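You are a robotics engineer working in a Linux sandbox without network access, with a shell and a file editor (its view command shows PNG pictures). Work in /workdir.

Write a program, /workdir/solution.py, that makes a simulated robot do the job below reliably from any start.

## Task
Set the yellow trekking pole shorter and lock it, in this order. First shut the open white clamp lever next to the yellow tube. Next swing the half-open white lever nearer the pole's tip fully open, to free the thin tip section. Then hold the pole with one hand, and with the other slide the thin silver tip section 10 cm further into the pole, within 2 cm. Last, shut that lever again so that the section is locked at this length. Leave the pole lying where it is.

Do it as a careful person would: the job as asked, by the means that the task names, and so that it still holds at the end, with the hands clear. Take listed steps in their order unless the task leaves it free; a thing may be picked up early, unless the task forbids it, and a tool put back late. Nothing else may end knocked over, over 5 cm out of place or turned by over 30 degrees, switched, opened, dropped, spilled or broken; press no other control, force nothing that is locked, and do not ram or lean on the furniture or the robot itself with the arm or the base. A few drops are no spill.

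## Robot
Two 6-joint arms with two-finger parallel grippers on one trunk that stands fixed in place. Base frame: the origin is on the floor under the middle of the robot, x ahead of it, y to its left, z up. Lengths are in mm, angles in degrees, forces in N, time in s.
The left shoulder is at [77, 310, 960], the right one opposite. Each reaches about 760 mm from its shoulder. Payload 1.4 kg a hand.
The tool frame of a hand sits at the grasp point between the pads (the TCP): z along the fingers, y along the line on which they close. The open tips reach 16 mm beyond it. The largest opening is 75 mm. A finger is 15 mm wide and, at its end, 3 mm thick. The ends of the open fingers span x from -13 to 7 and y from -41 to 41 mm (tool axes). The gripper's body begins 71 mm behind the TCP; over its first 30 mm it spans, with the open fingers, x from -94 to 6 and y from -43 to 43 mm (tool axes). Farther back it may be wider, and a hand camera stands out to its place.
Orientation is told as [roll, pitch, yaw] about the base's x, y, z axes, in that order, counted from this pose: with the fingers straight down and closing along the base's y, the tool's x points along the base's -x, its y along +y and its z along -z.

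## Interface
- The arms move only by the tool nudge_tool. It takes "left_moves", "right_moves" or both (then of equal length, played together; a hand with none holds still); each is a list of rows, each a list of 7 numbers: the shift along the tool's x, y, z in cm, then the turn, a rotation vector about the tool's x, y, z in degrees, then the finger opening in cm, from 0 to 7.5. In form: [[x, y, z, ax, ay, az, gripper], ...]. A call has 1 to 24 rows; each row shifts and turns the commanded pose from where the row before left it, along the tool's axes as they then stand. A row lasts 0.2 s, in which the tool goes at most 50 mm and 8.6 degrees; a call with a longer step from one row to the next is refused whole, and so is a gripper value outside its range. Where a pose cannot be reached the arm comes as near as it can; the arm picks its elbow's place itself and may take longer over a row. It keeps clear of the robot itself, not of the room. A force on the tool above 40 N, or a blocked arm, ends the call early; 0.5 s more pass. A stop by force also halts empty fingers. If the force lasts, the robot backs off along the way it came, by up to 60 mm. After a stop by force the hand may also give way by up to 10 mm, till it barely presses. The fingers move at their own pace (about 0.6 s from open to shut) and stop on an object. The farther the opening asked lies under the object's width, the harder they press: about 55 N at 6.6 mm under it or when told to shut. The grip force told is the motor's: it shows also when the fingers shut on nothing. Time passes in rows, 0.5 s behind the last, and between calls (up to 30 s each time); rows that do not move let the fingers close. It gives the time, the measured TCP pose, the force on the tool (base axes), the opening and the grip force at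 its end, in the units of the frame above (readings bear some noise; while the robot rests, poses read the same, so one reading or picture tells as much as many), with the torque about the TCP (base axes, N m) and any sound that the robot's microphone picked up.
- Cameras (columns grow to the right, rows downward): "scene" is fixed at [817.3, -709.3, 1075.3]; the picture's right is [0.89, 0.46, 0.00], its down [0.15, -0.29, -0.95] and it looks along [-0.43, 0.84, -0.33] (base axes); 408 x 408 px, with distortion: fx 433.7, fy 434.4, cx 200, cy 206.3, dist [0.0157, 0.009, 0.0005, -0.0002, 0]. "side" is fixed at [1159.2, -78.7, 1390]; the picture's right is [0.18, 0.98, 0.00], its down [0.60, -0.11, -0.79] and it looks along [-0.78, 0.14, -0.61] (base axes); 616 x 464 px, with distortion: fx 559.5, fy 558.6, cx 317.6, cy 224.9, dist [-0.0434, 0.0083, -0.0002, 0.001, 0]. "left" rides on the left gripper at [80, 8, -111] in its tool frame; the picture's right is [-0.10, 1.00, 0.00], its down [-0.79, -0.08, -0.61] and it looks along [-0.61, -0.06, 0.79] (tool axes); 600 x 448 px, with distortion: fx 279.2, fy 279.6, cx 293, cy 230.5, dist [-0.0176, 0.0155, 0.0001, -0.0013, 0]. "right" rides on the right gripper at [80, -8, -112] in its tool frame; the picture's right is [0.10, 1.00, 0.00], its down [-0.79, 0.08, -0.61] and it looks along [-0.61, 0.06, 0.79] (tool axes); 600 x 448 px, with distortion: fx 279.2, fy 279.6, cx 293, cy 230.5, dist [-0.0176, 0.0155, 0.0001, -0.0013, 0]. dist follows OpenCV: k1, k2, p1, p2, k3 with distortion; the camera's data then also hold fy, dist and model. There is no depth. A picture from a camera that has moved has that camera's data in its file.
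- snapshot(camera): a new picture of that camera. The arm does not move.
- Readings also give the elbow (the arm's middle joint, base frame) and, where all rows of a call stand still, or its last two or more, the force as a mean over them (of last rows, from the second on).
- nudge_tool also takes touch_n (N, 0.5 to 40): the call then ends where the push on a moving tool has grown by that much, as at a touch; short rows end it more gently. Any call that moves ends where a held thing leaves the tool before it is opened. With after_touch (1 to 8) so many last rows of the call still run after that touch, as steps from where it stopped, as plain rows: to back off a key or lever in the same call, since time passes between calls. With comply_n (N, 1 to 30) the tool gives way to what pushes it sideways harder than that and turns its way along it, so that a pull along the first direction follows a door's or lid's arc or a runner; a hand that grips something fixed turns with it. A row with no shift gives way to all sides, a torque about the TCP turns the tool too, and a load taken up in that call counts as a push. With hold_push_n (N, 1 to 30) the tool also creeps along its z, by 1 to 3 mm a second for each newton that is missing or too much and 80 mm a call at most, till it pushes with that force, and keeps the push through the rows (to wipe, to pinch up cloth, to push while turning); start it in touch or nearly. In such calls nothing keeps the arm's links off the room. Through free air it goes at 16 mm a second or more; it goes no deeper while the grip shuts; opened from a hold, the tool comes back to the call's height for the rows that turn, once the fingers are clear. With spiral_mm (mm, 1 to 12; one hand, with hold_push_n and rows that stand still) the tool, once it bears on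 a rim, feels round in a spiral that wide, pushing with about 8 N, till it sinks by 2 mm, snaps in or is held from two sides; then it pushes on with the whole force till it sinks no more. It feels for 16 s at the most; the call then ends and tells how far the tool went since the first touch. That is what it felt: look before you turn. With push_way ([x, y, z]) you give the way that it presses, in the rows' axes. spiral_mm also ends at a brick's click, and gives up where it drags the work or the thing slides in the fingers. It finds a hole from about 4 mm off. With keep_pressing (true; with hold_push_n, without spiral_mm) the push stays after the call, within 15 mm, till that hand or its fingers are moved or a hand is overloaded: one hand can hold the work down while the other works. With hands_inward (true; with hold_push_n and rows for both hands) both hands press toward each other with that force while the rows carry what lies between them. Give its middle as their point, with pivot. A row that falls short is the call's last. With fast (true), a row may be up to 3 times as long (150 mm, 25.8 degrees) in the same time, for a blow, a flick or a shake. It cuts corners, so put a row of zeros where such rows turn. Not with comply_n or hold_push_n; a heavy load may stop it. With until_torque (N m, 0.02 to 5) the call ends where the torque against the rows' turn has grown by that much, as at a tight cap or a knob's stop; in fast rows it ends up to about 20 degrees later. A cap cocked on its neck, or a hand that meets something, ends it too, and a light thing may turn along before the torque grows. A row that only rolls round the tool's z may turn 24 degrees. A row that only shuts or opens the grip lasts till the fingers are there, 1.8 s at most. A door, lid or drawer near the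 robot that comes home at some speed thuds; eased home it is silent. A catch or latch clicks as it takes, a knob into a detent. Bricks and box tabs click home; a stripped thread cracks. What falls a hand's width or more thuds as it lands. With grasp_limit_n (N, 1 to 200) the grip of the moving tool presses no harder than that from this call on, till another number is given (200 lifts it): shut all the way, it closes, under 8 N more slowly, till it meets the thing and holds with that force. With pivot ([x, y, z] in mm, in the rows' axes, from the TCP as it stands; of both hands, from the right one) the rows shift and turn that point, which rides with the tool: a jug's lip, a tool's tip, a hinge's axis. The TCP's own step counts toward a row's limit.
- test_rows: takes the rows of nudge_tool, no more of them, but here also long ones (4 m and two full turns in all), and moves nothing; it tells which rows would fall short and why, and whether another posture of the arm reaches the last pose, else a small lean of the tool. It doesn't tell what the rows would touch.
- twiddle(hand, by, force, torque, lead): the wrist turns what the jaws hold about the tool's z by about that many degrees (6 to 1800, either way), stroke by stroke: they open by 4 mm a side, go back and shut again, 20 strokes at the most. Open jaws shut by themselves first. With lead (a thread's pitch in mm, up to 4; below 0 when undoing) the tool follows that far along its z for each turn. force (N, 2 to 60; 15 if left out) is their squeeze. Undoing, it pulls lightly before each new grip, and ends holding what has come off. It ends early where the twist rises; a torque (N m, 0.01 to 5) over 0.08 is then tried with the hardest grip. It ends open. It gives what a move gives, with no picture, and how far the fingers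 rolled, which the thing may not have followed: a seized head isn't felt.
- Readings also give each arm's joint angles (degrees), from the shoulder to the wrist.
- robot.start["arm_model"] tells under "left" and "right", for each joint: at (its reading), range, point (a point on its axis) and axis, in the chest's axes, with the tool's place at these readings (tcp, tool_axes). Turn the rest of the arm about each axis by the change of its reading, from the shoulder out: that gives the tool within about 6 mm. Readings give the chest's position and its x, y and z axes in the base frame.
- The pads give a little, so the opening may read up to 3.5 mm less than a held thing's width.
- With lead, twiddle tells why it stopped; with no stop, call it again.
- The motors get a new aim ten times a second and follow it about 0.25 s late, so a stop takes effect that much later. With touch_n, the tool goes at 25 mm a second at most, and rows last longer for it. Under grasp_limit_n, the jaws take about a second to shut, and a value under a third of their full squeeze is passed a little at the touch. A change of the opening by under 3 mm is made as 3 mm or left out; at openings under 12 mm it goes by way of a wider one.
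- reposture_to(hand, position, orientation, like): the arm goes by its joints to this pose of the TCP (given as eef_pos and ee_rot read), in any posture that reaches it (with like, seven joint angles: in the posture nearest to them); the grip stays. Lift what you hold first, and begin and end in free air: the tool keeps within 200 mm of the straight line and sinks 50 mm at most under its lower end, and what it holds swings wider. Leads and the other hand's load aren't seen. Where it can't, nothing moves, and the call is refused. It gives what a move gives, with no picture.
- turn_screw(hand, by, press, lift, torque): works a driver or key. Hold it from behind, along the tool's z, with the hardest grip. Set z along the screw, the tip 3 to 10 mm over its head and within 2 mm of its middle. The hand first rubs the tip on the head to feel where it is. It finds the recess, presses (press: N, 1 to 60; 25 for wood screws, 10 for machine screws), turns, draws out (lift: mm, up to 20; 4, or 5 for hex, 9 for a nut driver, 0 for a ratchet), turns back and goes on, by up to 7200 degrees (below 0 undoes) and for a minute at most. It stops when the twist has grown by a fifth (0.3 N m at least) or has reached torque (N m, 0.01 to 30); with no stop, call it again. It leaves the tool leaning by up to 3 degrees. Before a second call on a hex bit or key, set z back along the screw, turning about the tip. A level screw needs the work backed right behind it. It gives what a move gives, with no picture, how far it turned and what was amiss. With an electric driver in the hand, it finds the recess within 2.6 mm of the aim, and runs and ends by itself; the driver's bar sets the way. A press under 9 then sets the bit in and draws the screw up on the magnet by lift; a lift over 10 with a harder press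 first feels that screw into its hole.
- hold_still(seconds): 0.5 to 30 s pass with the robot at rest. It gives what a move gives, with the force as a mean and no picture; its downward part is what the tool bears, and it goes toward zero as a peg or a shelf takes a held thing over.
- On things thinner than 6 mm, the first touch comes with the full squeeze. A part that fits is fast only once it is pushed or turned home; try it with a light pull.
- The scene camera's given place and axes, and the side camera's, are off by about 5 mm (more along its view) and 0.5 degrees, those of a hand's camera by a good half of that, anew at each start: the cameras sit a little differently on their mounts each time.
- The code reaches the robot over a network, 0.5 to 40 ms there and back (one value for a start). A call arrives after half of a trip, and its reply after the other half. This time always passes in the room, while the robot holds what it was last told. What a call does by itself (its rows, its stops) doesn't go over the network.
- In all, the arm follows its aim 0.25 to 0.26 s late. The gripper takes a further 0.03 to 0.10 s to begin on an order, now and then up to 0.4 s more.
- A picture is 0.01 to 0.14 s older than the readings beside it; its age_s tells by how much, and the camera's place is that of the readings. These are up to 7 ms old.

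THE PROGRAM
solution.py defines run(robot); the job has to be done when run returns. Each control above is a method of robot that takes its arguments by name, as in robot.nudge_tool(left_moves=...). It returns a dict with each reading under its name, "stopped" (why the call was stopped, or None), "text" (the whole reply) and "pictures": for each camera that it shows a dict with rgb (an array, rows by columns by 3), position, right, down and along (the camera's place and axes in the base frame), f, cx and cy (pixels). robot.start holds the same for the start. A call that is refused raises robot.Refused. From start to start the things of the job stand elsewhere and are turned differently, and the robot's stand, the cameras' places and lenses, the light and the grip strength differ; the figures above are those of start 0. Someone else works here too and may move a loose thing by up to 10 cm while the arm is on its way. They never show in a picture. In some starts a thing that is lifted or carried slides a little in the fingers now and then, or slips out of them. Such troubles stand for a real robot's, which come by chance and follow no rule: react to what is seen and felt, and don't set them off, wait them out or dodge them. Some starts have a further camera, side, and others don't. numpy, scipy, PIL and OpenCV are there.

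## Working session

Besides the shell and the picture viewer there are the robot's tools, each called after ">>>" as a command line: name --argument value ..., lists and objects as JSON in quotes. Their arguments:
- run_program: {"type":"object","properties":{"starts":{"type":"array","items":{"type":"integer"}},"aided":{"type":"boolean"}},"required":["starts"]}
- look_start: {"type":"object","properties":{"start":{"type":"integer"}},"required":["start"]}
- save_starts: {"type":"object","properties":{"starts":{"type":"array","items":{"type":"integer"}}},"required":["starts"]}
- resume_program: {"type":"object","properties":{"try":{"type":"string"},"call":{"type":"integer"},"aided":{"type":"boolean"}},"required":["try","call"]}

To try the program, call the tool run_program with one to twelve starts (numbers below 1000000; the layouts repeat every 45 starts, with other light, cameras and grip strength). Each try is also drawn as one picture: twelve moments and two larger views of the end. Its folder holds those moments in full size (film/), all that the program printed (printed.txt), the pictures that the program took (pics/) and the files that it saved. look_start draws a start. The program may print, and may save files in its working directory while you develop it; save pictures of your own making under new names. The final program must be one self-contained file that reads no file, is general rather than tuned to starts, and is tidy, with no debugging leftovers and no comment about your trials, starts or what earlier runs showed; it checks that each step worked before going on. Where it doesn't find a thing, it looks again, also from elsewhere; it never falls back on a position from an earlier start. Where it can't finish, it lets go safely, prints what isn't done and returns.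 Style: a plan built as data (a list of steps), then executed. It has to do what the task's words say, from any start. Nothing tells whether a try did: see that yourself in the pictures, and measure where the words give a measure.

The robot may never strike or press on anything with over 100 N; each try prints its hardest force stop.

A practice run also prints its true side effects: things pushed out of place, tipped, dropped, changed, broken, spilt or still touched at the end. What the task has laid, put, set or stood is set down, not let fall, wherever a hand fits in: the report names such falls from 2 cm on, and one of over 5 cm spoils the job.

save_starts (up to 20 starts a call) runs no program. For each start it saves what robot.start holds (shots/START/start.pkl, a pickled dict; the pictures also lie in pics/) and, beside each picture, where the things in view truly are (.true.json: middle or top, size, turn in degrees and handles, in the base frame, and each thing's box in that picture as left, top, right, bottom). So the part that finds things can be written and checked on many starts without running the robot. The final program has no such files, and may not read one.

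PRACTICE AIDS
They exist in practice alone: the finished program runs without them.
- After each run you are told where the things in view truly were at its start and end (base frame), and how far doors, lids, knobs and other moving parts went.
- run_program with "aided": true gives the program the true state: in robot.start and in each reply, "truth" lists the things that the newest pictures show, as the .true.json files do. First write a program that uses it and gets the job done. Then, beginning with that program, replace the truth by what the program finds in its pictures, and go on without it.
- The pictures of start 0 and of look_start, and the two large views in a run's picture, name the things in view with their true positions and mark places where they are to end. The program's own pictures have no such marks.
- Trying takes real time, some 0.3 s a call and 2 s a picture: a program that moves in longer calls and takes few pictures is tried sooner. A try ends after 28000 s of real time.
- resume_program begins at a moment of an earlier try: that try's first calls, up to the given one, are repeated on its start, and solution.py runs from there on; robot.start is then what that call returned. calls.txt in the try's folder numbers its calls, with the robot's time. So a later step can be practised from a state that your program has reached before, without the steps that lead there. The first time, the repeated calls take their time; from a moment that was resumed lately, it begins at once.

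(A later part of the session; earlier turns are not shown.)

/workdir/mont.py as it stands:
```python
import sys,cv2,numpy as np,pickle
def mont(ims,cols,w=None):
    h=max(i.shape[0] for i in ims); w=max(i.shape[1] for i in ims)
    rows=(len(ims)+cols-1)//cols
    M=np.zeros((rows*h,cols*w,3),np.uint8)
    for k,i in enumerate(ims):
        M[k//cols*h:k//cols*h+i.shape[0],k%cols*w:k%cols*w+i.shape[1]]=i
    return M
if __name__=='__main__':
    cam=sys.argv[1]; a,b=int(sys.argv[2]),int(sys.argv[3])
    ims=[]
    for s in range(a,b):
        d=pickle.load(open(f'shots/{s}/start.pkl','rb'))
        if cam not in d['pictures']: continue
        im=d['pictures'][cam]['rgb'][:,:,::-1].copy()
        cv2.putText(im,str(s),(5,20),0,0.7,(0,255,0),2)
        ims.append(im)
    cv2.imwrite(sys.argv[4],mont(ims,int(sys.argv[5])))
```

View /workdir/v/a.png

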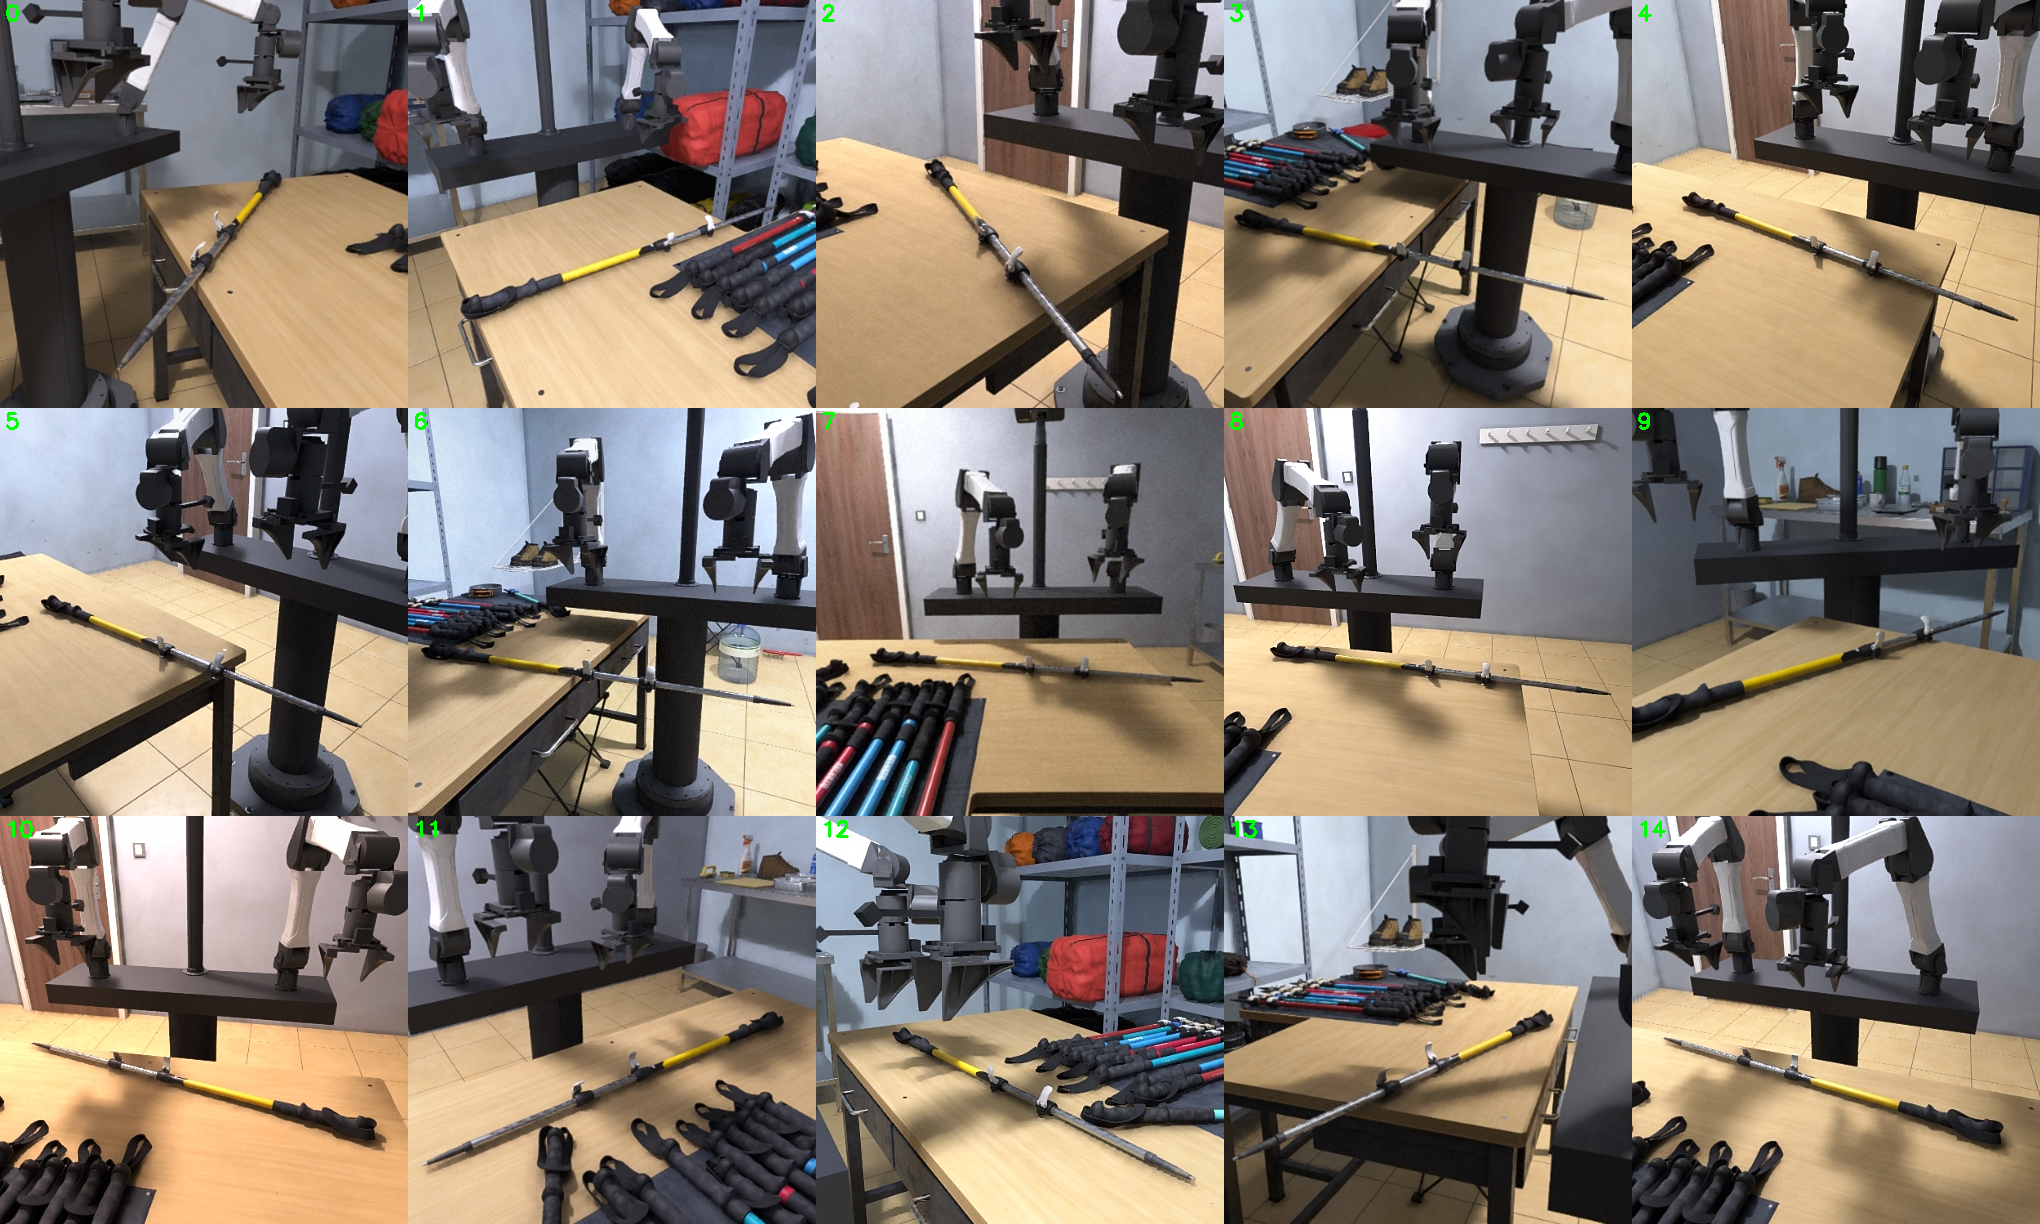

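View /workdir/v/b.png

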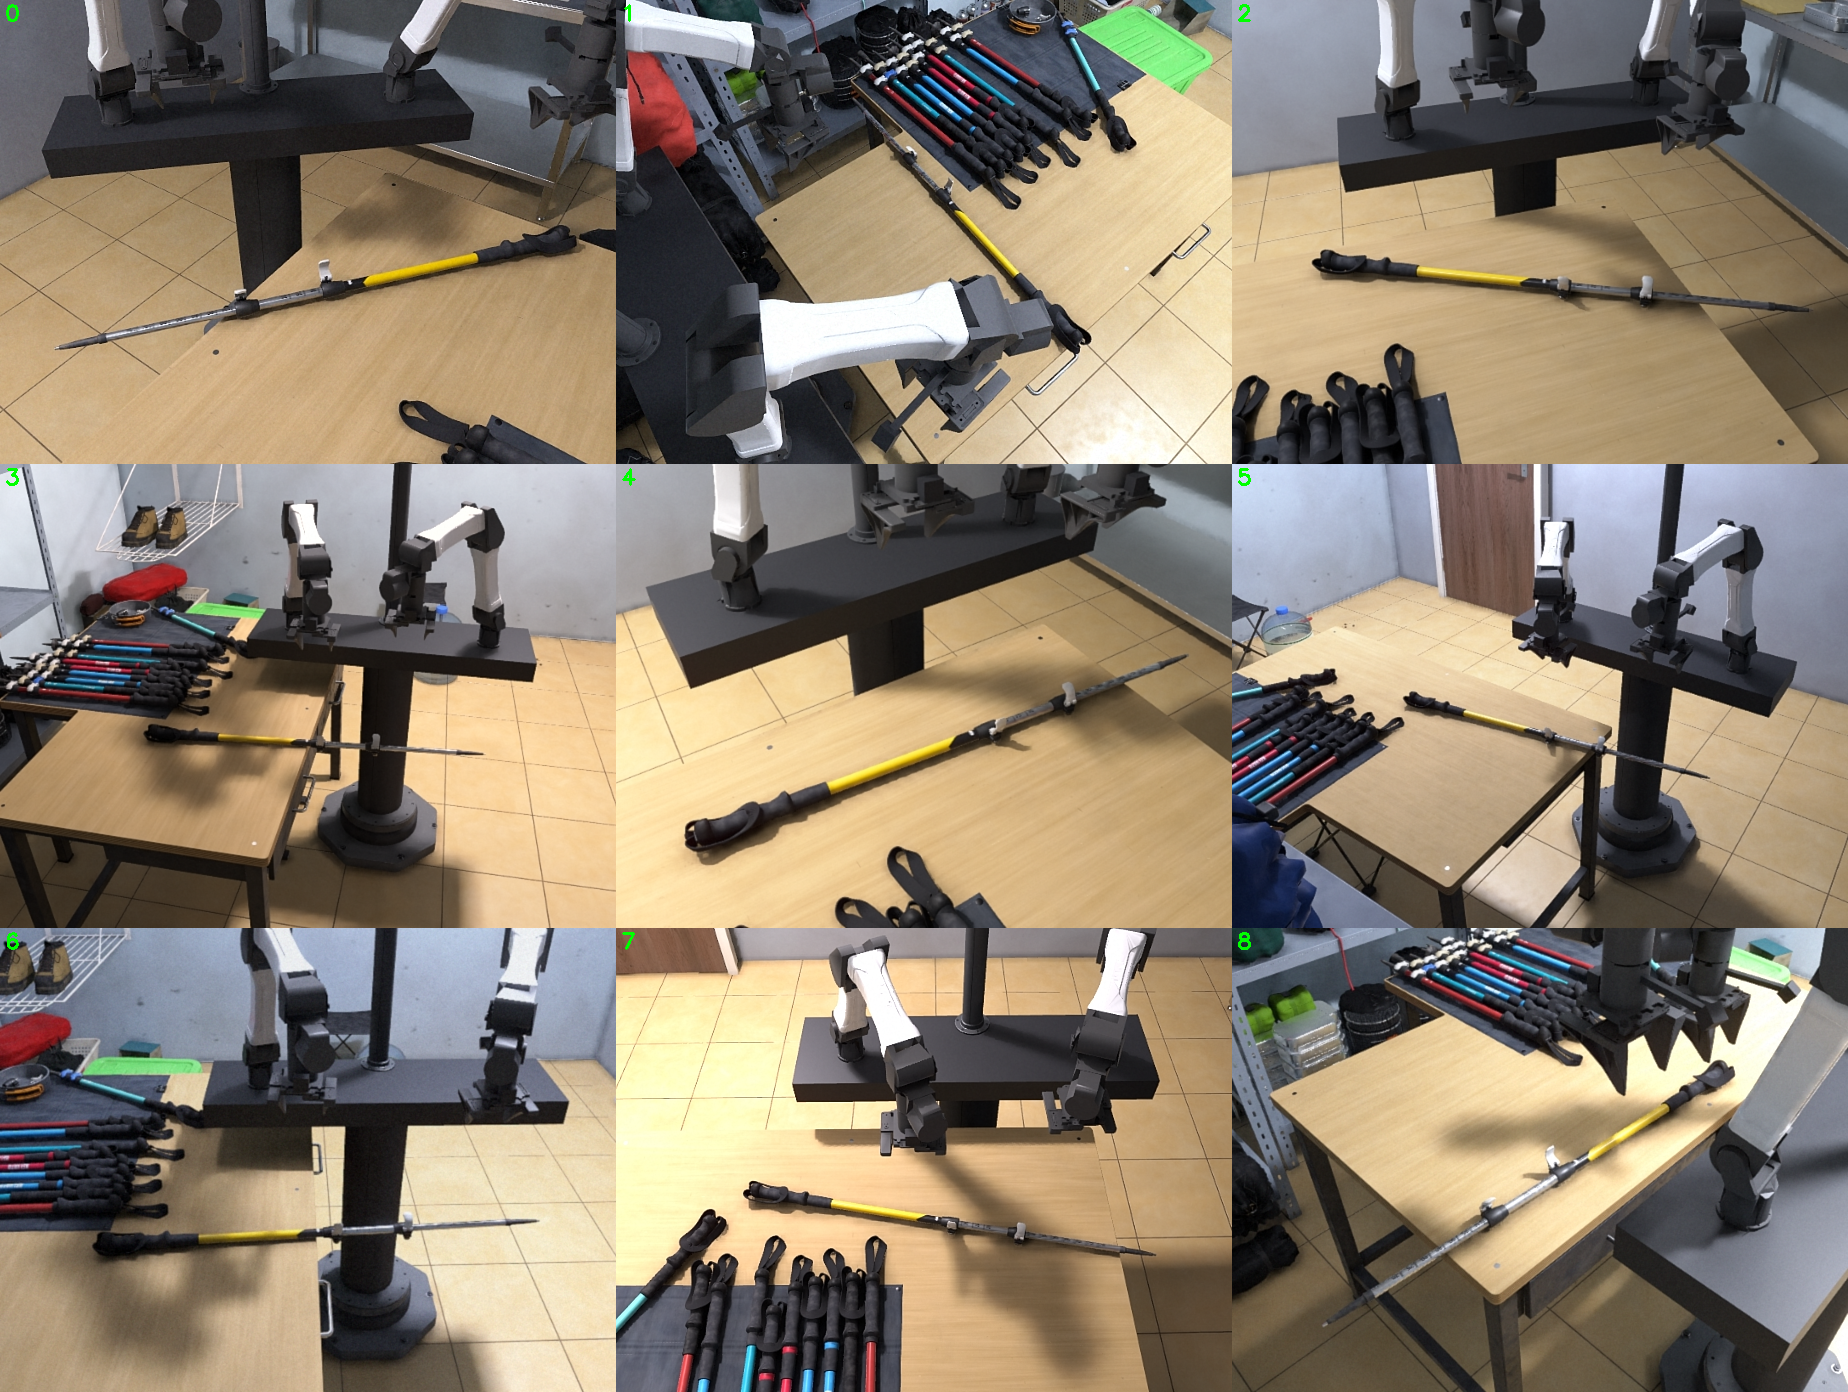

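```bash
cd /workdir; cat > lib0.py <<'E'
import numpy as np, cv2, pickle
from scipy.spatial.transform import Rotation as Rot
R0=np.diag([-1.,1.,-1.])
Z=np.array([0,0,1.])
def unit(v): v=np.asarray(v,float); return v/np.linalg.norm(v)
def rpy2R(r): return Rot.from_euler('xyz',r,degrees=True).as_matrix()@R0
def R2rpy(R): return Rot.from_matrix(R@R0).as_euler('xyz',degrees=True)
def rot(ax,deg): return Rot.from_rotvec(unit(ax)*np.radians(deg)).as_matrix()
class Bot:
    def __init__(s,robot):
        s.r=robot; s.last=robot.start
        s.cmd={h:s.pose(h) for h in('left','right')}
        s.gap={h:s.last[h+'_finger_gap']/10 for h in('left','right')}
        s.truth={}
        s.upd(robot.start)
    def upd(s,rep):
        if 'left_eef_pos' in rep: s.last=rep
        for t in rep.get('truth',[]) or []:
            n=t['name']
            for k in ['upper lever','lower lever','trekking pole','lower section','middle section','upper thumb','lower thumb','strap']:
                if k in n: n=k
            s.truth[n]=t
    def pose(s,h): return np.array(s.last[h+'_eef_pos'],float),rpy2R(s.last[h+'_ee_rot'])
    def rows(s,h,wps,step=40,ang=8):
        p,R=s.cmd[h]; out=[]
        for q,Q,g in wps:
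            q=np.array(q,float)
            rv=Rot.from_matrix(R.T@Q).as_rotvec()
            n=max(1,int(np.ceil(np.linalg.norm(q-p)/step)),int(np.ceil(np.degrees(np.linalg.norm(rv))/ang)))
            d=(q-p)/n; dR=Rot.from_rotvec(rv/n).as_matrix()
            for i in range(n):
                out.append(list(R.T@d/10)+list(np.degrees(rv/n))+[g]); R=R@dR; p=p+d
        return [[float(x) for x in r] for r in out],(p,R)
    def go(s,h,wps,step=40,ang=8,**kw):
        rows,end=s.rows(h,wps,step,ang)
        for i in range(0,len(rows),24):
            rep=s.r.nudge_tool(**{h+'_moves':rows[i:i+24]},**kw); s.upd(rep)
            if rep['stopped']:
                print('STOP',rep['stopped']); s.cmd[h]=s.pose(h); return rep
        s.cmd[h]=end; s.gap[h]=wps[-1][2]
        return rep
    def show(s,h,tag=''):
        p,R=s.pose(h); c,C=s.cmd[h]
        print(tag,h,'pos',p.round(1),'err',(p-c).round(1),'rerr',np.degrees(Rot.from_matrix(R@C.T).as_rotvec()).round(1),'F',s.last[h+'_force'],'gap',s.last[h+'_finger_gap'],s.last[h+'_grip_force'],'J',s.last[h+'_joint angles'])
E
cat > e1.py <<'E'
def run(robot):
    b=Bot(robot)
    print(robot.start.keys(), robot.start['truth'] if 'truth' in robot.start else None)
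    U=np.array(b.truth['upper lever']['pivot']); L=np.array(b.truth['lower lever']['pivot'])
    a=unit(L-U); s=np.cross(Z,a)
    h='right'
    for P in (L,U):
      for yaw in (7,50,97):
        R=rpy2R([0,0,yaw])
        rep=b.go(h,[(P+Z*70,R,7.5)])
        b.show(h)
        print(rep['text']); print(rep['pictures'].keys())
        rep=robot.snapshot(camera=h); print(rep.keys())
    rep=b.go(h,[(P+Z*70,R,0)]); b.show(h)
    rep=b.go(h,[(P+Z*70,R,0)]); b.show(h)
    rep=robot.snapshot(camera=h)
    rep=robot.snapshot(camera='side')
E
cat lib0.py e1.py > solution.py
```

```text
(no output)
```

>>> run_program --starts '[0]' --aided true

```text
start 0: the program ran to its end; ended at 13 s after 16 calls; force stops 0; side effects: none; picture: runs/005_start0/film.png
truly, at the start (base frame, mm): pole eight upper lever middle [470.0, 58.0, 742.0], turned to 110.0 degrees (shut 0.0, open 110.0); pole eight lower lever middle [494.0, -87.0, 742.0], turned to 60.0 degrees (shut 0.0, open 110.0); number eight trekking pole middle [460.0, 287.0, 729.0], turned -83.0 degrees; pole eight lower section middle [512.0, -124.0, 721.0], slid to 200.0 (shut 0.0, open 330.0); wrist strap middle [438.0, 495.0, 727.0]; pole eight upper thumb nut middle [473.0, 59.0, 712.0], turned to 360.0 degrees (shut 0.0, open 540.0); pole eight middle section middle [486.0, 90.0, 722.0], slid to 100.0 (shut 0.0, open 340.0)
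truly, at the end (base frame, mm): pole eight upper lever middle [470.0, 58.0, 742.0], turned to 110.0 degrees (shut 0.0, open 110.0); pole eight lower lever middle [494.0, -88.0, 742.0], turned to 62.4 degrees (shut 0.0, open 110.0); number eight trekking pole middle [460.0, 287.0, 729.0], turned -83.0 degrees; pole eight lower section middle [512.0, -124.0, 721.0], slid to 200.0 (shut 0.0, open 330.0); pole eight upper thumb nut middle [473.0, 59.0, 712.0], turned to 360.0 degrees (shut 0.0, open 540.0); pole eight middle section middle [486.0, 90.0, 722.0], slid to 100.0 (shut 0.0, open 340.0); wrist strap middle [438.0, 495.0, 727.0]; tool drawer middle [459.0, 124.0, 593.0], slid to 0.0 (shut 0.0, open 300.0); wrist strap middle [758.0, 151.0, 715.0]; wrist strap middle [831.0, 108.0, 716.0]; wrist strap middle [892.0, 64.0, 716.0]; wrist strap middle [913.0, -12.0, 715.0]; wrist strap middle [848.0, 187.0, 730.0]
truly, parts that move: pole eight upper lever turns from 0 (shut) to 110 (open) degrees: 110 at the start, 110 to 110 on the way, 110 at the end; pole eight lower lever turns from 0 (shut) to 110 (open) degrees: 60 at the start, 60 to 62.4 on the way, 62.4 at the end; pole eight lower section slides from 0 (shut) to 330 (open) mm: 200 at the start, 200 to 200 on the way, 200 at the end; pole eight upper thumb nut turns from 0 (shut) to 540 (open) degrees: 360 at the start, 360 to 360 on the way, 360 at the end; pole eight middle section slides from 0 (shut) to 340 (open) mm: 100 at the start, 100 to 100 on the way, 100 at the end; tool drawer slides from 0 (shut) to 300 (open) mm: 0 at the start, 0 to 0 on the way, 0 at the end; spares drawer slides from 0 (shut) to 300 (open) mm: 0 at the start, 0 to 0 on the way, 0 at the end; pole eight lower thumb nut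 turns from 0 (shut) to 540 (open) degrees: 360 at the start, 360 to 360 on the way, 360 at the end
 0.0], [0.0, 0.0, 1.0]]
dict_keys([])
dict_keys(['stopped', 'text', 'taken', 'truth', 'pictures'])
 right pos [484.4 -47.2 799.9] err [  11.4 -106.2   -4.1] rerr [-0.1  0.4 63.4] F [10.0, 6.9, -1.1] gap 75.0 0.0 J [35.8, 62.6, 0.0, 50.6, 67.2, 90.1, -77.6]
clock: 8.9
left_eef_pos: [347.2, 499.4, 935.0]
left_ee_rot: [0.9, -0.4, 0.1]
left_force: [-0.7, -0.4, 0.5]
left_wrist_torque: [0.03, 0.0, -0.02]
left_finger_gap: 75.0
left_grip_force: 0.0
left_joint angles: [-30.8, 25.1, 0.0, 84.0, 70.1, 90.6, -30.7]
left_elbow: [173.0, 367.2, 1199.0]
right_eef_pos: [484.4, -47.2, 799.9]
right_ee_rot: [0.4, 0.2, 113.4]
right_force: [10.0, 6.9, -1.1]
right_wrist_torque: [-0.03, 0.04, -0.02]
right_finger_gap: 75.0
right_grip_force: 0.0
right_joint angles: [35.8, 62.6, 0.0, 50.6, 67.2, 90.1, -77.6]
right_elbow: [266.1, -151.0, 1081.1]
right joints allow a turn about the tool's z of: [40.0, -40.0]
chest position: [-0.0, -0.2, 960.1]
chest axes: [[1.0, 0.0, 0.0], [0.0, 1.0, 0.0], [0.0, 0.0, 1.0]]
dict_keys([])
dict_keys(['stopped', 'text', 'taken', 'truth', 'pictures'])
 right pos [481.7 -45.8 797.4] err [   8.7 -104.8   -6.6] rerr [-0.1  0.7 56. ] F [5.8, 4.3, -0.5] gap 75.0 0.0 J [35.6, 54.0, 0.0, 67.7, 59.0, 90.0, -117.3]
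clock: 10.7
left_eef_pos: [347.3, 499.4, 935.0]
left_ee_rot: [0.9, -0.4, 0.1]
left_force: [-0.7, 0.1, 0.2]
left_wrist_torque: [-0.01, 0.0, -0.01]
left_finger_gap: 75.0
left_grip_force: 0.2
left_joint angles: [-30.8, 25.1, 0.0, 84.0, 70.1, 90.6, -30.7]
left_elbow: [173.0, 367.2, 1199.0]
right_eef_pos: [481.7, -45.8, 797.4]
right_ee_rot: [0.6, -0.3, 153.0]
right_force: [5.8, 4.3, -0.5]
right_wrist_torque: [-0.02, 0.01, -0.05]
right_finger_gap: 75.0
right_grip_force: 0.0
right_joint angles: [35.6, 54.0, 0.0, 67.7, 59.0, 90.0, -117.3]
right_elbow: [250.1, -163.8, 1115.2]
right hand out of reach, approached as far as the arm can: row 6 (row 6: joint 6 at its end (1 is at the shoulder); short by 1.0 mm and 8.0 degrees)
right joints allow a turn about the tool's z of: [80.0, 0.0]
chest position: [-0.0, -0.2, 960.1]
chest axes: [[1.0, 0.0, 0.0], [0.0, 1.0, 0.0], [0.0, 0.0, 1.0]]
dict_keys([])
dict_keys(['stopped', 'text', 'taken', 'truth', 'pictures'])
 right pos [480.9 -46.  798.2] err [   7.9 -105.    -5.8] rerr [-0.2  1.  56. ] F [1.2, 1.4, -1.2] gap 0.0 40.7 J [35.7, 53.9, 0.0, 67.5, 59.5, 90.1, -117.3]
 right pos [480.9 -46.  798.3] err [   7.9 -105.    -5.7] rerr [-0.2  1.  56. ] F [1.1, 1.9, -0.9] gap 0.0 40.2 J [35.7, 53.9, 0.0, 67.5, 59.5, 90.1, -117.3]
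```

```bash
cd /workdir/runs/005_start0; ls -R . | head -50; grep -v '^left\|^chest' printed.txt | cut -c1-250; cat calls.txt | cut -c1-300
```

```text
.:
calls.txt
film
film.png
pics
printed.txt
solution.py

./film:
00_0s.png
01_0s.png
02_6s.png
03_6s.png
04_6s.png
05_6s.png
06_12s.png
07_12s.png
08_12s.png
09_12s.png
10_13s.png
11_13s.png

./pics:
000_left.json
000_left.png
000_right.json
000_right.png
000_scene.json
000_scene.png
000_side.json
000_side.png
002_right.json
002_right.png
004_right.json
004_right.png
007_right.json
007_right.png
009_right.json
009_right.png
011_right.json
011_right.png
013_right.json
013_right.png
017_right.json
017_right.png
018_side.json
018_side.png
dict_keys(['stopped', 'text', 'clock', 'left_eef_pos', 'left_ee_rot', 'left_force', 'left_wrist_torque', 'left_finger_gap', 'left_grip_force', 'left_joint angles', 'left_elbow', 'right_eef_pos', 'right_ee_rot', 'right_force', 'right_wrist_torque', 'r
 right pos [492.2 -84.8 809.4] err [2.2 2.2 5.4] rerr [ 0.8 -1.2 -0.1] F [-12.5, -5.0, -0.1] gap 75.0 0.1 J [24.8, 68.7, 0.0, 36.2, 73.6, 89.9, 17.9]
clock: 2.0
right_eef_pos: [492.2, -84.8, 809.4]
right_ee_rot: [0.6, -1.3, 6.9]
right_force: [-12.5, -5.0, -0.1]
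right_wrist_torque: [0.01, -0.03, -0.05]
right_finger_gap: 75.0
right_grip_force: 0.1
right_joint angles: [24.8, 68.7, 0.0, 36.2, 73.6, 89.9, 17.9]
right_elbow: [301.0, -188.1, 1055.9]
right joints allow a turn about the tool's z of: [100.0, -140.0]
dict_keys([])
dict_keys(['stopped', 'text', 'taken', 'truth', 'pictures'])
 right pos [488.8 -90.1 798.1] err [-1.2 -3.1 -5.9] rerr [-0.4  0.8 -0.4] F [13.2, 6.0, -1.4] gap 75.0 0.2 J [28.0, 71.1, 0.0, 34.5, 75.3, 89.9, -21.6]
clock: 3.9
right_eef_pos: [488.8, -90.1, 798.1]
right_ee_rot: [0.4, 0.8, 49.6]
right_force: [13.2, 6.0, -1.4]
right_wrist_torque: [-0.03, 0.06, -0.08]
right_finger_gap: 75.0
right_grip_force: 0.2
right_joint angles: [28.0, 71.1, 0.0, 34.5, 75.3, 89.9, -21.6]
right_elbow: [298.0, -173.1, 1046.0]
right joints allow a turn about the tool's z of: [140.0, -90.0]
dict_keys([])
dict_keys(['stopped', 'text', 'taken', 'truth', 'pictures'])
 right pos [489.  -89.9 797.2] err [-1.  -2.9 -6.8] rerr [-0.4  1.  -0.5] F [12.5, 7.4, -1.7] gap 75.0 0.1 J [30.9, 61.1, 0.0, 54.1, 65.8, 89.9, -65.6]
clock: 5.7
right_eef_pos: [489.0, -89.9, 797.2]
right_ee_rot: [1.0, 0.3, 96.5]
right_force: [12.5, 7.4, -1.7]
right_wrist_torque: [-0.05, 0.04, -0.08]
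right_finger_gap: 75.0
right_grip_force: 0.1
right_joint angles: [30.9, 61.1, 0.0, 54.1, 65.8, 89.9, -65.6]
right_elbow: [276.0, -171.2, 1086.9]
right joints allow a turn about the tool's z of: [190.0, -50.0]
dict_keys([])
dict_keys(['stopped', 'text', 'taken', 'truth', 'pictures'])
 right pos [490.5 -44.6 812.3] err [  17.5 -103.6    8.3] rerr [ 0.2 -2.1 63.9] F [-8.1, -6.2, -0.4] gap 75.0 0.0 J [33.7, 75.4, 0.0, 22.1, 80.4, 89.9, -37.2]
clock: 7.1
right_eef_pos: [490.5, -44.6, 812.3]
right_ee_rot: [-1.1, -1.7, 70.9]
right_force: [-8.1, -6.2, -0.4]
right_wrist_torque: [0.05, -0.16, 0.06]
right_finger_gap: 75.0
right_grip_force: 0.0
right_joint angles: [33.7, 75.4, 0.0, 22.1, 80.4, 89.9, -37.2]
right_elbow: [288.9, -146.9, 1026.0]
right hand out of reach, approached as far as the arm can: row 4 (row 4: the arm can't take that pose from this posture; short by 7.0 mm and 4.0 degrees)
right joints allow a turn about the tool's z of: [0.0, -80.0]
dict_keys([])
dict_keys(['stopped', 'text', 'taken', 'truth', 'pictures'])
 right pos [484.4 -47.2 799.9] err [  11.4 -106.2   -4.1] rerr [-0.1  0.4 63.4] F [10.0, 6.9, -1.1] gap 75.0 0.0 J [35.8, 62.6, 0.0, 50.6, 67.2, 90.1, -77.6]
clock: 8.9
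right_eef_pos: [484.4, -47.2, 799.9]
right_ee_rot: [0.4, 0.2, 113.4]
right_force: [10.0, 6.9, -1.1]
right_wrist_torque: [-0.03, 0.04, -0.02]
right_finger_gap: 75.0
right_grip_force: 0.0
right_joint angles: [35.8, 62.6, 0.0, 50.6, 67.2, 90.1, -77.6]
right_elbow: [266.1, -151.0, 1081.1]
right joints allow a turn about the tool's z of: [40.0, -40.0]
dict_keys([])
dict_keys(['stopped', 'text', 'taken', 'truth', 'pictures'])
 right pos [481.7 -45.8 797.4] err [   8.7 -104.8   -6.6] rerr [-0.1  0.7 56. ] F [5.8, 4.3, -0.5] gap 75.0 0.0 J [35.6, 54.0, 0.0, 67.7, 59.0, 90.0, -117.3]
clock: 10.7
right_eef_pos: [481.7, -45.8, 797.4]
right_ee_rot: [0.6, -0.3, 153.0]
right_force: [5.8, 4.3, -0.5]
right_wrist_torque: [-0.02, 0.01, -0.05]
right_finger_gap: 75.0
right_grip_force: 0.0
right_joint angles: [35.6, 54.0, 0.0, 67.7, 59.0, 90.0, -117.3]
right_elbow: [250.1, -163.8, 1115.2]
right hand out of reach, approached as far as the arm can: row 6 (row 6: joint 6 at its end (1 is at the shoulder); short by 1.0 mm and 8.0 degrees)
right joints allow a turn about the tool's z of: [80.0, 0.0]
dict_keys([])
dict_keys(['stopped', 'text', 'taken', 'truth', 'pictures'])
 right pos [480.9 -46.  798.2] err [   7.9 -105.    -5.8] rerr [-0.2  1.  56. ] F [1.2, 1.4, -1.2] gap 0.0 40.7 J [35.7, 53.9, 0.0, 67.5, 59.5, 90.1, -117.3]
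 right pos [480.9 -46.  798.3] err [   7.9 -105.    -5.7] rerr [-0.2  1.  56. ] F [1.1, 1.9, -0.9] gap 0.0 40.2 J [35.7, 53.9, 0.0, 67.5, 59.5, 90.1, -117.3]
1 2.0 s nudge_tool
2 2.0 s snapshot
3 3.9 s nudge_tool
4 3.9 s snapshot
5 5.7 s nudge_tool
6 5.7 s snapshot
7 7.1 s nudge_tool
8 7.1 s snapshot
9 8.9 s nudge_tool
10 8.9 s snapshot
11 10.7 s nudge_tool
12 10.7 s snapshot
13 11.9 s nudge_tool
14 12.6 s nudge_tool
15 12.6 s snapshot
16 12.7 s snapshot
```

View /workdir/runs/005_start0/film.png

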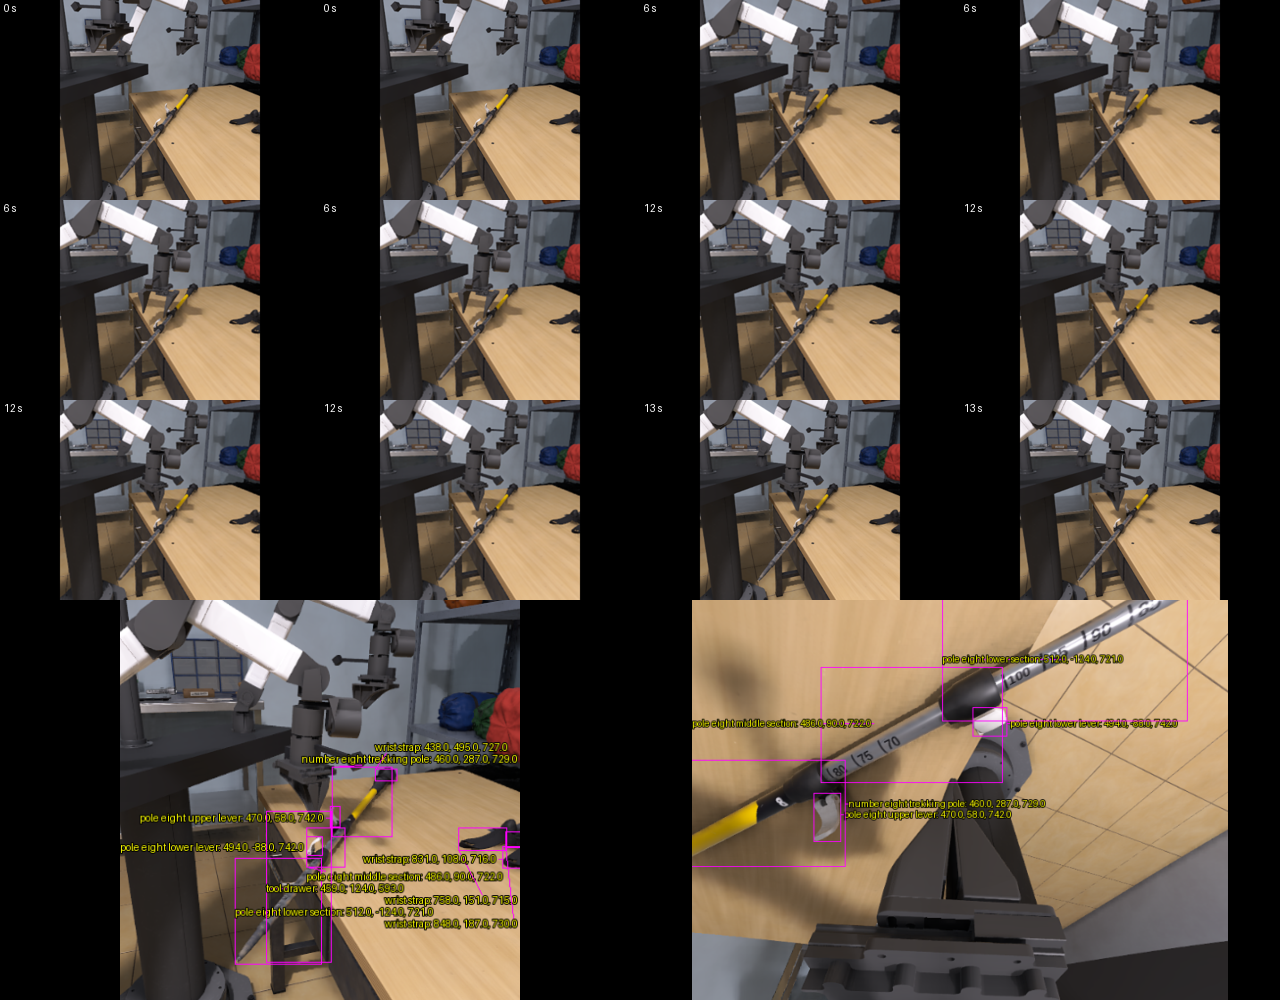

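```bash
cd /workdir; cat > mm.py <<'E'
import sys,cv2,glob
from mont import mont
import os
out=sys.argv[1]; cols=int(sys.argv[2]); sc=float(sys.argv[3])
ims=[]
for f in sys.argv[4:]:
    im=cv2.imread(f); im=cv2.resize(im,None,fx=sc,fy=sc,interpolation=cv2.INTER_CUBIC if sc>1 else cv2.INTER_AREA)
    cv2.putText(im,os.path.basename(f)[:-4],(5,20),0,0.6,(0,255,0),2); ims.append(im)
cv2.imwrite(out,mont(ims,cols))
E
python3 mm.py v/a.png 3 1 runs/005_start0/pics/0{02,04,07,09,11,13}_right.png
```

```text
(no output)
```

View /workdir/v/a.png

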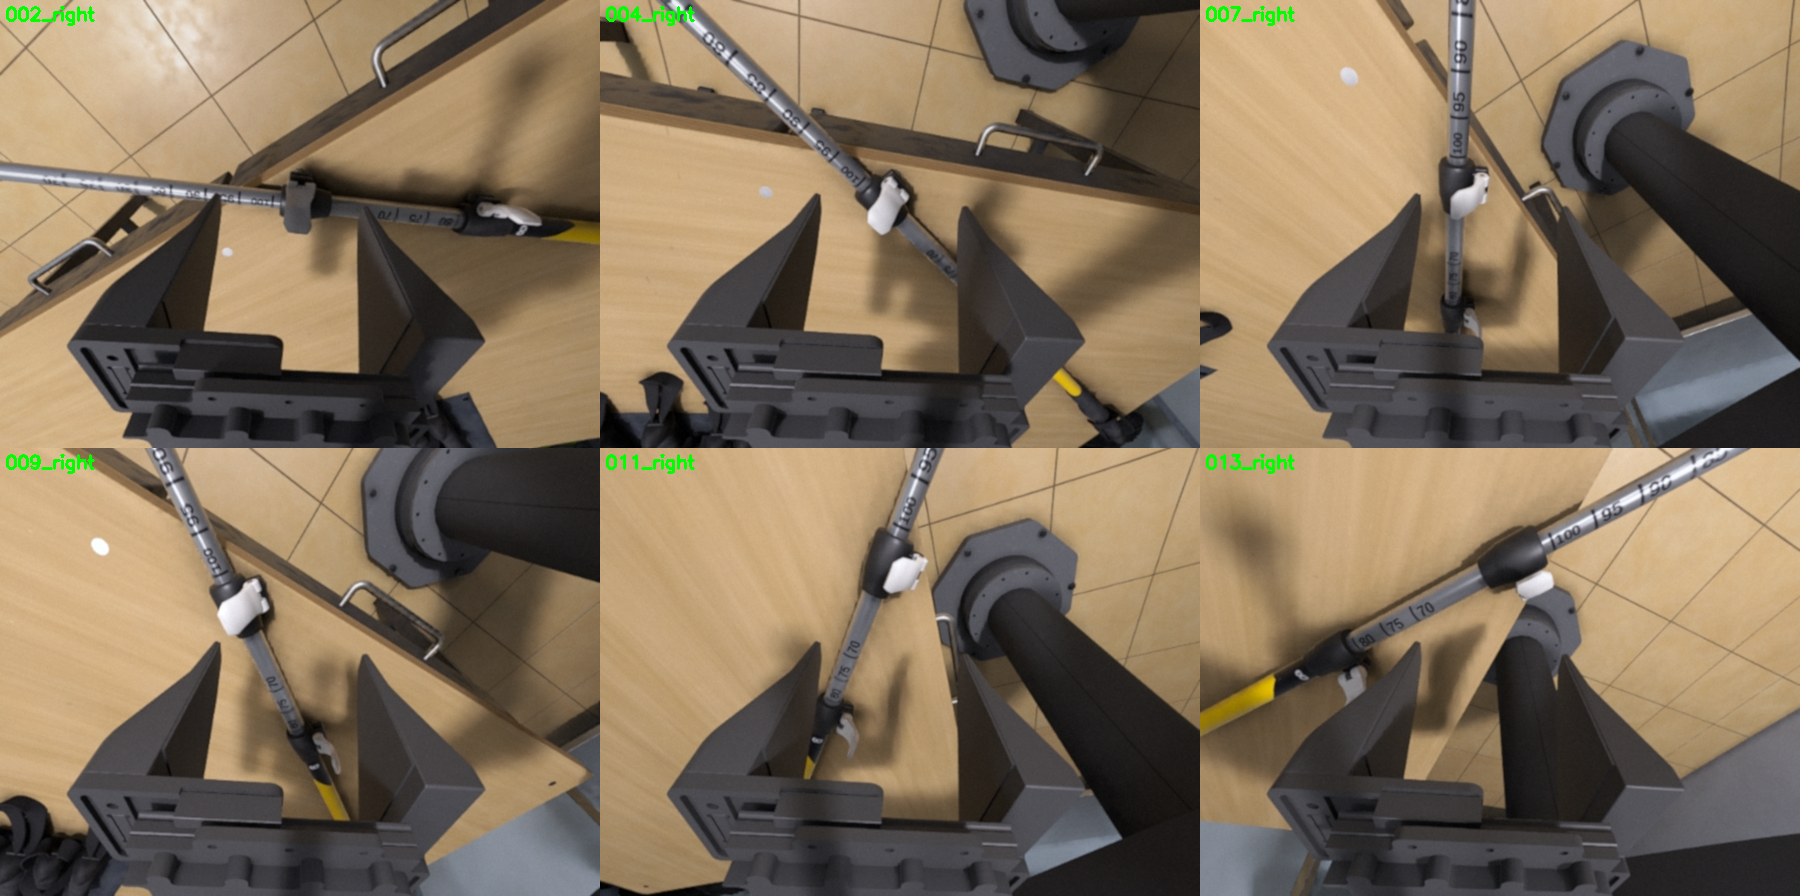

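```bash
cd /workdir; cat > kin.py <<'E'
class Arm:
    def __init__(s,m,chest):
        k=[0,1,3,4,5,6]
        s.q0=np.array(m['at'])[k]; s.rng=np.array(m['range'])[k]
        s.pt=np.array(m['point'])[k]+chest; s.ax=np.array([unit(m['axis'][i]) for i in k])
        s.tcp=np.array(m['tcp'])+chest
        u,_,v=np.linalg.svd(np.array(m['tool_axes']).T); s.R=u@v
    def fk(s,q):
        R=np.eye(3); t=np.zeros(3); P=[];A=[]
        rs=Rot.from_rotvec(s.ax*np.radians(q-s.q0)[:,None]).as_matrix()
        for i in range(6):
            P.append(R@s.pt[i]+t); A.append(R@s.ax[i])
            t=t+R@(s.pt[i]-rs[i]@s.pt[i]); R=R@rs[i]
        return R@s.tcp+t,R@s.R,np.array(P),np.array(A)
    def ik(s,p,R,q=None,margin=0):
        q=s.q0.copy() if q is None else np.array(q,float)
        for it in range(60):
            c,C,P,A=s.fk(q)
            e=np.r_[p-c,200*Rot.from_matrix(R@C.T).as_rotvec()]
            if np.linalg.norm(e)<0.2: break
            J=np.r_[np.cross(A,c-P).T,200*A.T]
            dq=np.degrees(np.linalg.solve(J.T@J+60*np.eye(6),J.T@e))
            q=np.clip(q+dq*min(1,20/np.abs(dq).max()),s.rng[:,0]+margin,s.rng[:,1]-margin)
        return q,np.linalg.norm(e)
E
cat > t1.py <<'E'
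exec(open('lib0.py').read()); exec(open('kin.py').read())
d=pickle.load(open('shots/0/start.pkl','rb'))
A=Arm(d['arm_model']['right'],np.array(d['chest position']))
for q in ([24.8, 68.7, 36.2, 73.6, 89.9, 17.9],[33.7, 75.4,22.1, 80.4, 89.9, -37.2],[35.6, 54.0, 67.7, 59.0, 90.0, -117.3]):
    p,R,_,_=A.fk(np.array(q)); print(p.round(1),R2rpy(R).round(1))
for x in range(400,720,40):
  for tilt in (0,10,20,30,40):
    q,e=A.ik(np.array([x,-300,730.]),rpy2R([0,-tilt,0])); print(x,tilt,q.round(0),round(e,1))
E
python3 t1.py
```

```text
[492.4 -85.3 809.7] [ 0.6 -1.4  6.9]
[490.6 -44.7 812.7] [-1.2 -1.7 70.9]
[481.8 -46.3 797. ] [  0.6  -0.3 152.9]
400 0 [  0.  45. 104.  31.  90.   0.] 0.0
400 10 [  0.  38. 117.  16.  90.   0.] 0.1
400 20 [  0.  33. 128.  -1.  90.   0.] 0.0
400 30 [  0.  30. 139. -19.  90.   0.] 0.0
400 40 [  0.  31. 148. -39.  90.   0.] 0.0
440 0 [ 0. 51. 91. 38. 90.  0.] 0.0
440 10 [  0.  44. 105.  22.  90.   0.] 0.0
440 20 [  0.  38. 117.   5.  90.   0.] 0.0
440 30 [  0.  35. 129. -13.  90.   0.] 0.1
440 40 [  0.  34. 138. -33.  90.   0.] 0.1
480 0 [ 0. 59. 75. 46. 90.  0.] 0.0
480 10 [ 0. 50. 92. 28. 90.  0.] 0.0
480 20 [  0.  44. 106.  11.  90.   0.] 0.0
480 30 [  0.  40. 118.  -7.  90.   0.] 0.1
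480 40 [  0.  38. 128. -27.  90.   0.] 0.0
520 0 [ 0. 69. 54. 57. 90.  0.] 0.0
520 10 [ 0. 58. 76. 36. 90.  0.] 0.0
520 20 [ 0. 50. 93. 17. 90.  0.] 0.2
520 30 [  0.  45. 106.  -1.  90.   0.] 0.0
520 40 [  0.  43. 117. -20.  90.   0.] 0.0
560 0 [ 0. 93.  6. 81. 90.  0.] 7.6
560 10 [ 0. 68. 56. 46. 90.  0.] 0.0
560 20 [ 0. 58. 77. 25. 90.  0.] 0.1
560 30 [ 0. 51. 93.  6. 90.  0.] 0.0
560 40 [  0.  48. 105. -14.  90.   0.] 0.0
600 0 [ 0. 95.  2. 81. 90.  0.] 41.0
600 10 [ 0. 91.  8. 70. 90.  0.] 4.4
600 20 [ 0. 67. 57. 35. 90.  0.] 0.0
600 30 [ 0. 59. 78. 13. 90.  0.] 0.0
600 40 [ 0. 54. 92. -7. 90.  0.] 0.2
640 0 [ 0. 80. 31. 62. 90.  0.] 66.7
640 10 [ 0. 94.  2. 72. 90.  0.] 38.9
640 20 [ 0. 89. 14. 57. 90.  0.] 1.9
640 30 [ 0. 68. 58. 23. 90.  0.] 0.0
640 40 [ 0. 61. 77.  1. 90.  0.] 0.1
680 0 [ 0. 83. 25. 66. 90.  0.] 107.4
680 10 [ 0. 80. 31. 52. 90.  0.] 63.5
680 20 [ 0. 95.  2. 61. 90.  0.] 37.0
680 30 [ 0. 90. 14. 46. 90.  0.] 1.1
680 40 [ 0. 71. 57. 12. 90.  0.] 0.2
```

```bash
cd /workdir; cat > e2.py <<'E'
def run(robot):
    b=Bot(robot)
    U=np.array(b.truth['upper lever']['pivot']); L=np.array(b.truth['lower lever']['pivot'])
    a=unit(L-U); s=np.cross(Z,a)
    h='right'
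    yaw=np.degrees(np.arctan2(-a[1],-a[0]))
    R=rpy2R([0,0,yaw])
    b.go(h,[(L+s*17+Z*100+a*40,R,7.5)]); b.show(h)
    R2=rot(s,40)@R
    if (R2[:,2]@a)>0: R2=rot(s,-40)@R
    for P,hh,al in ((L,45,20),(L,20,0),(L,45,0),(U,60,10),(U,40,0)):
        b.go(h,[(P+s*10+Z*hh+a*al,R2,7.5)],step=20); b.show(h)
        rep=robot.snapshot(camera=h); b.upd(rep); print(b.truth['upper lever']['now'],b.truth['lower lever']['now'])
    b.go(h,[(U+s*10+Z*140,R2,7.5)],step=20)
    # look at the left hand with the right camera
    b.go(h,[(np.array([350,-20,930]),R2,7.5)],step=30); b.show(h)
    for yw,g in ((0,7.5),(0,0),(-90,0),(-90,2),(-90,7.5)):
        b.go('left',[(np.array([350,110,860]),rpy2R([0,0,yw]),g)]*1); b.go('left',[(np.array([350,110,860]),rpy2R([0,0,yw]),g)]); b.show('left')
        robot.snapshot(camera=h)
E
cat lib0.py kin.py e2.py > solution.py
```

```text
(no output)
```

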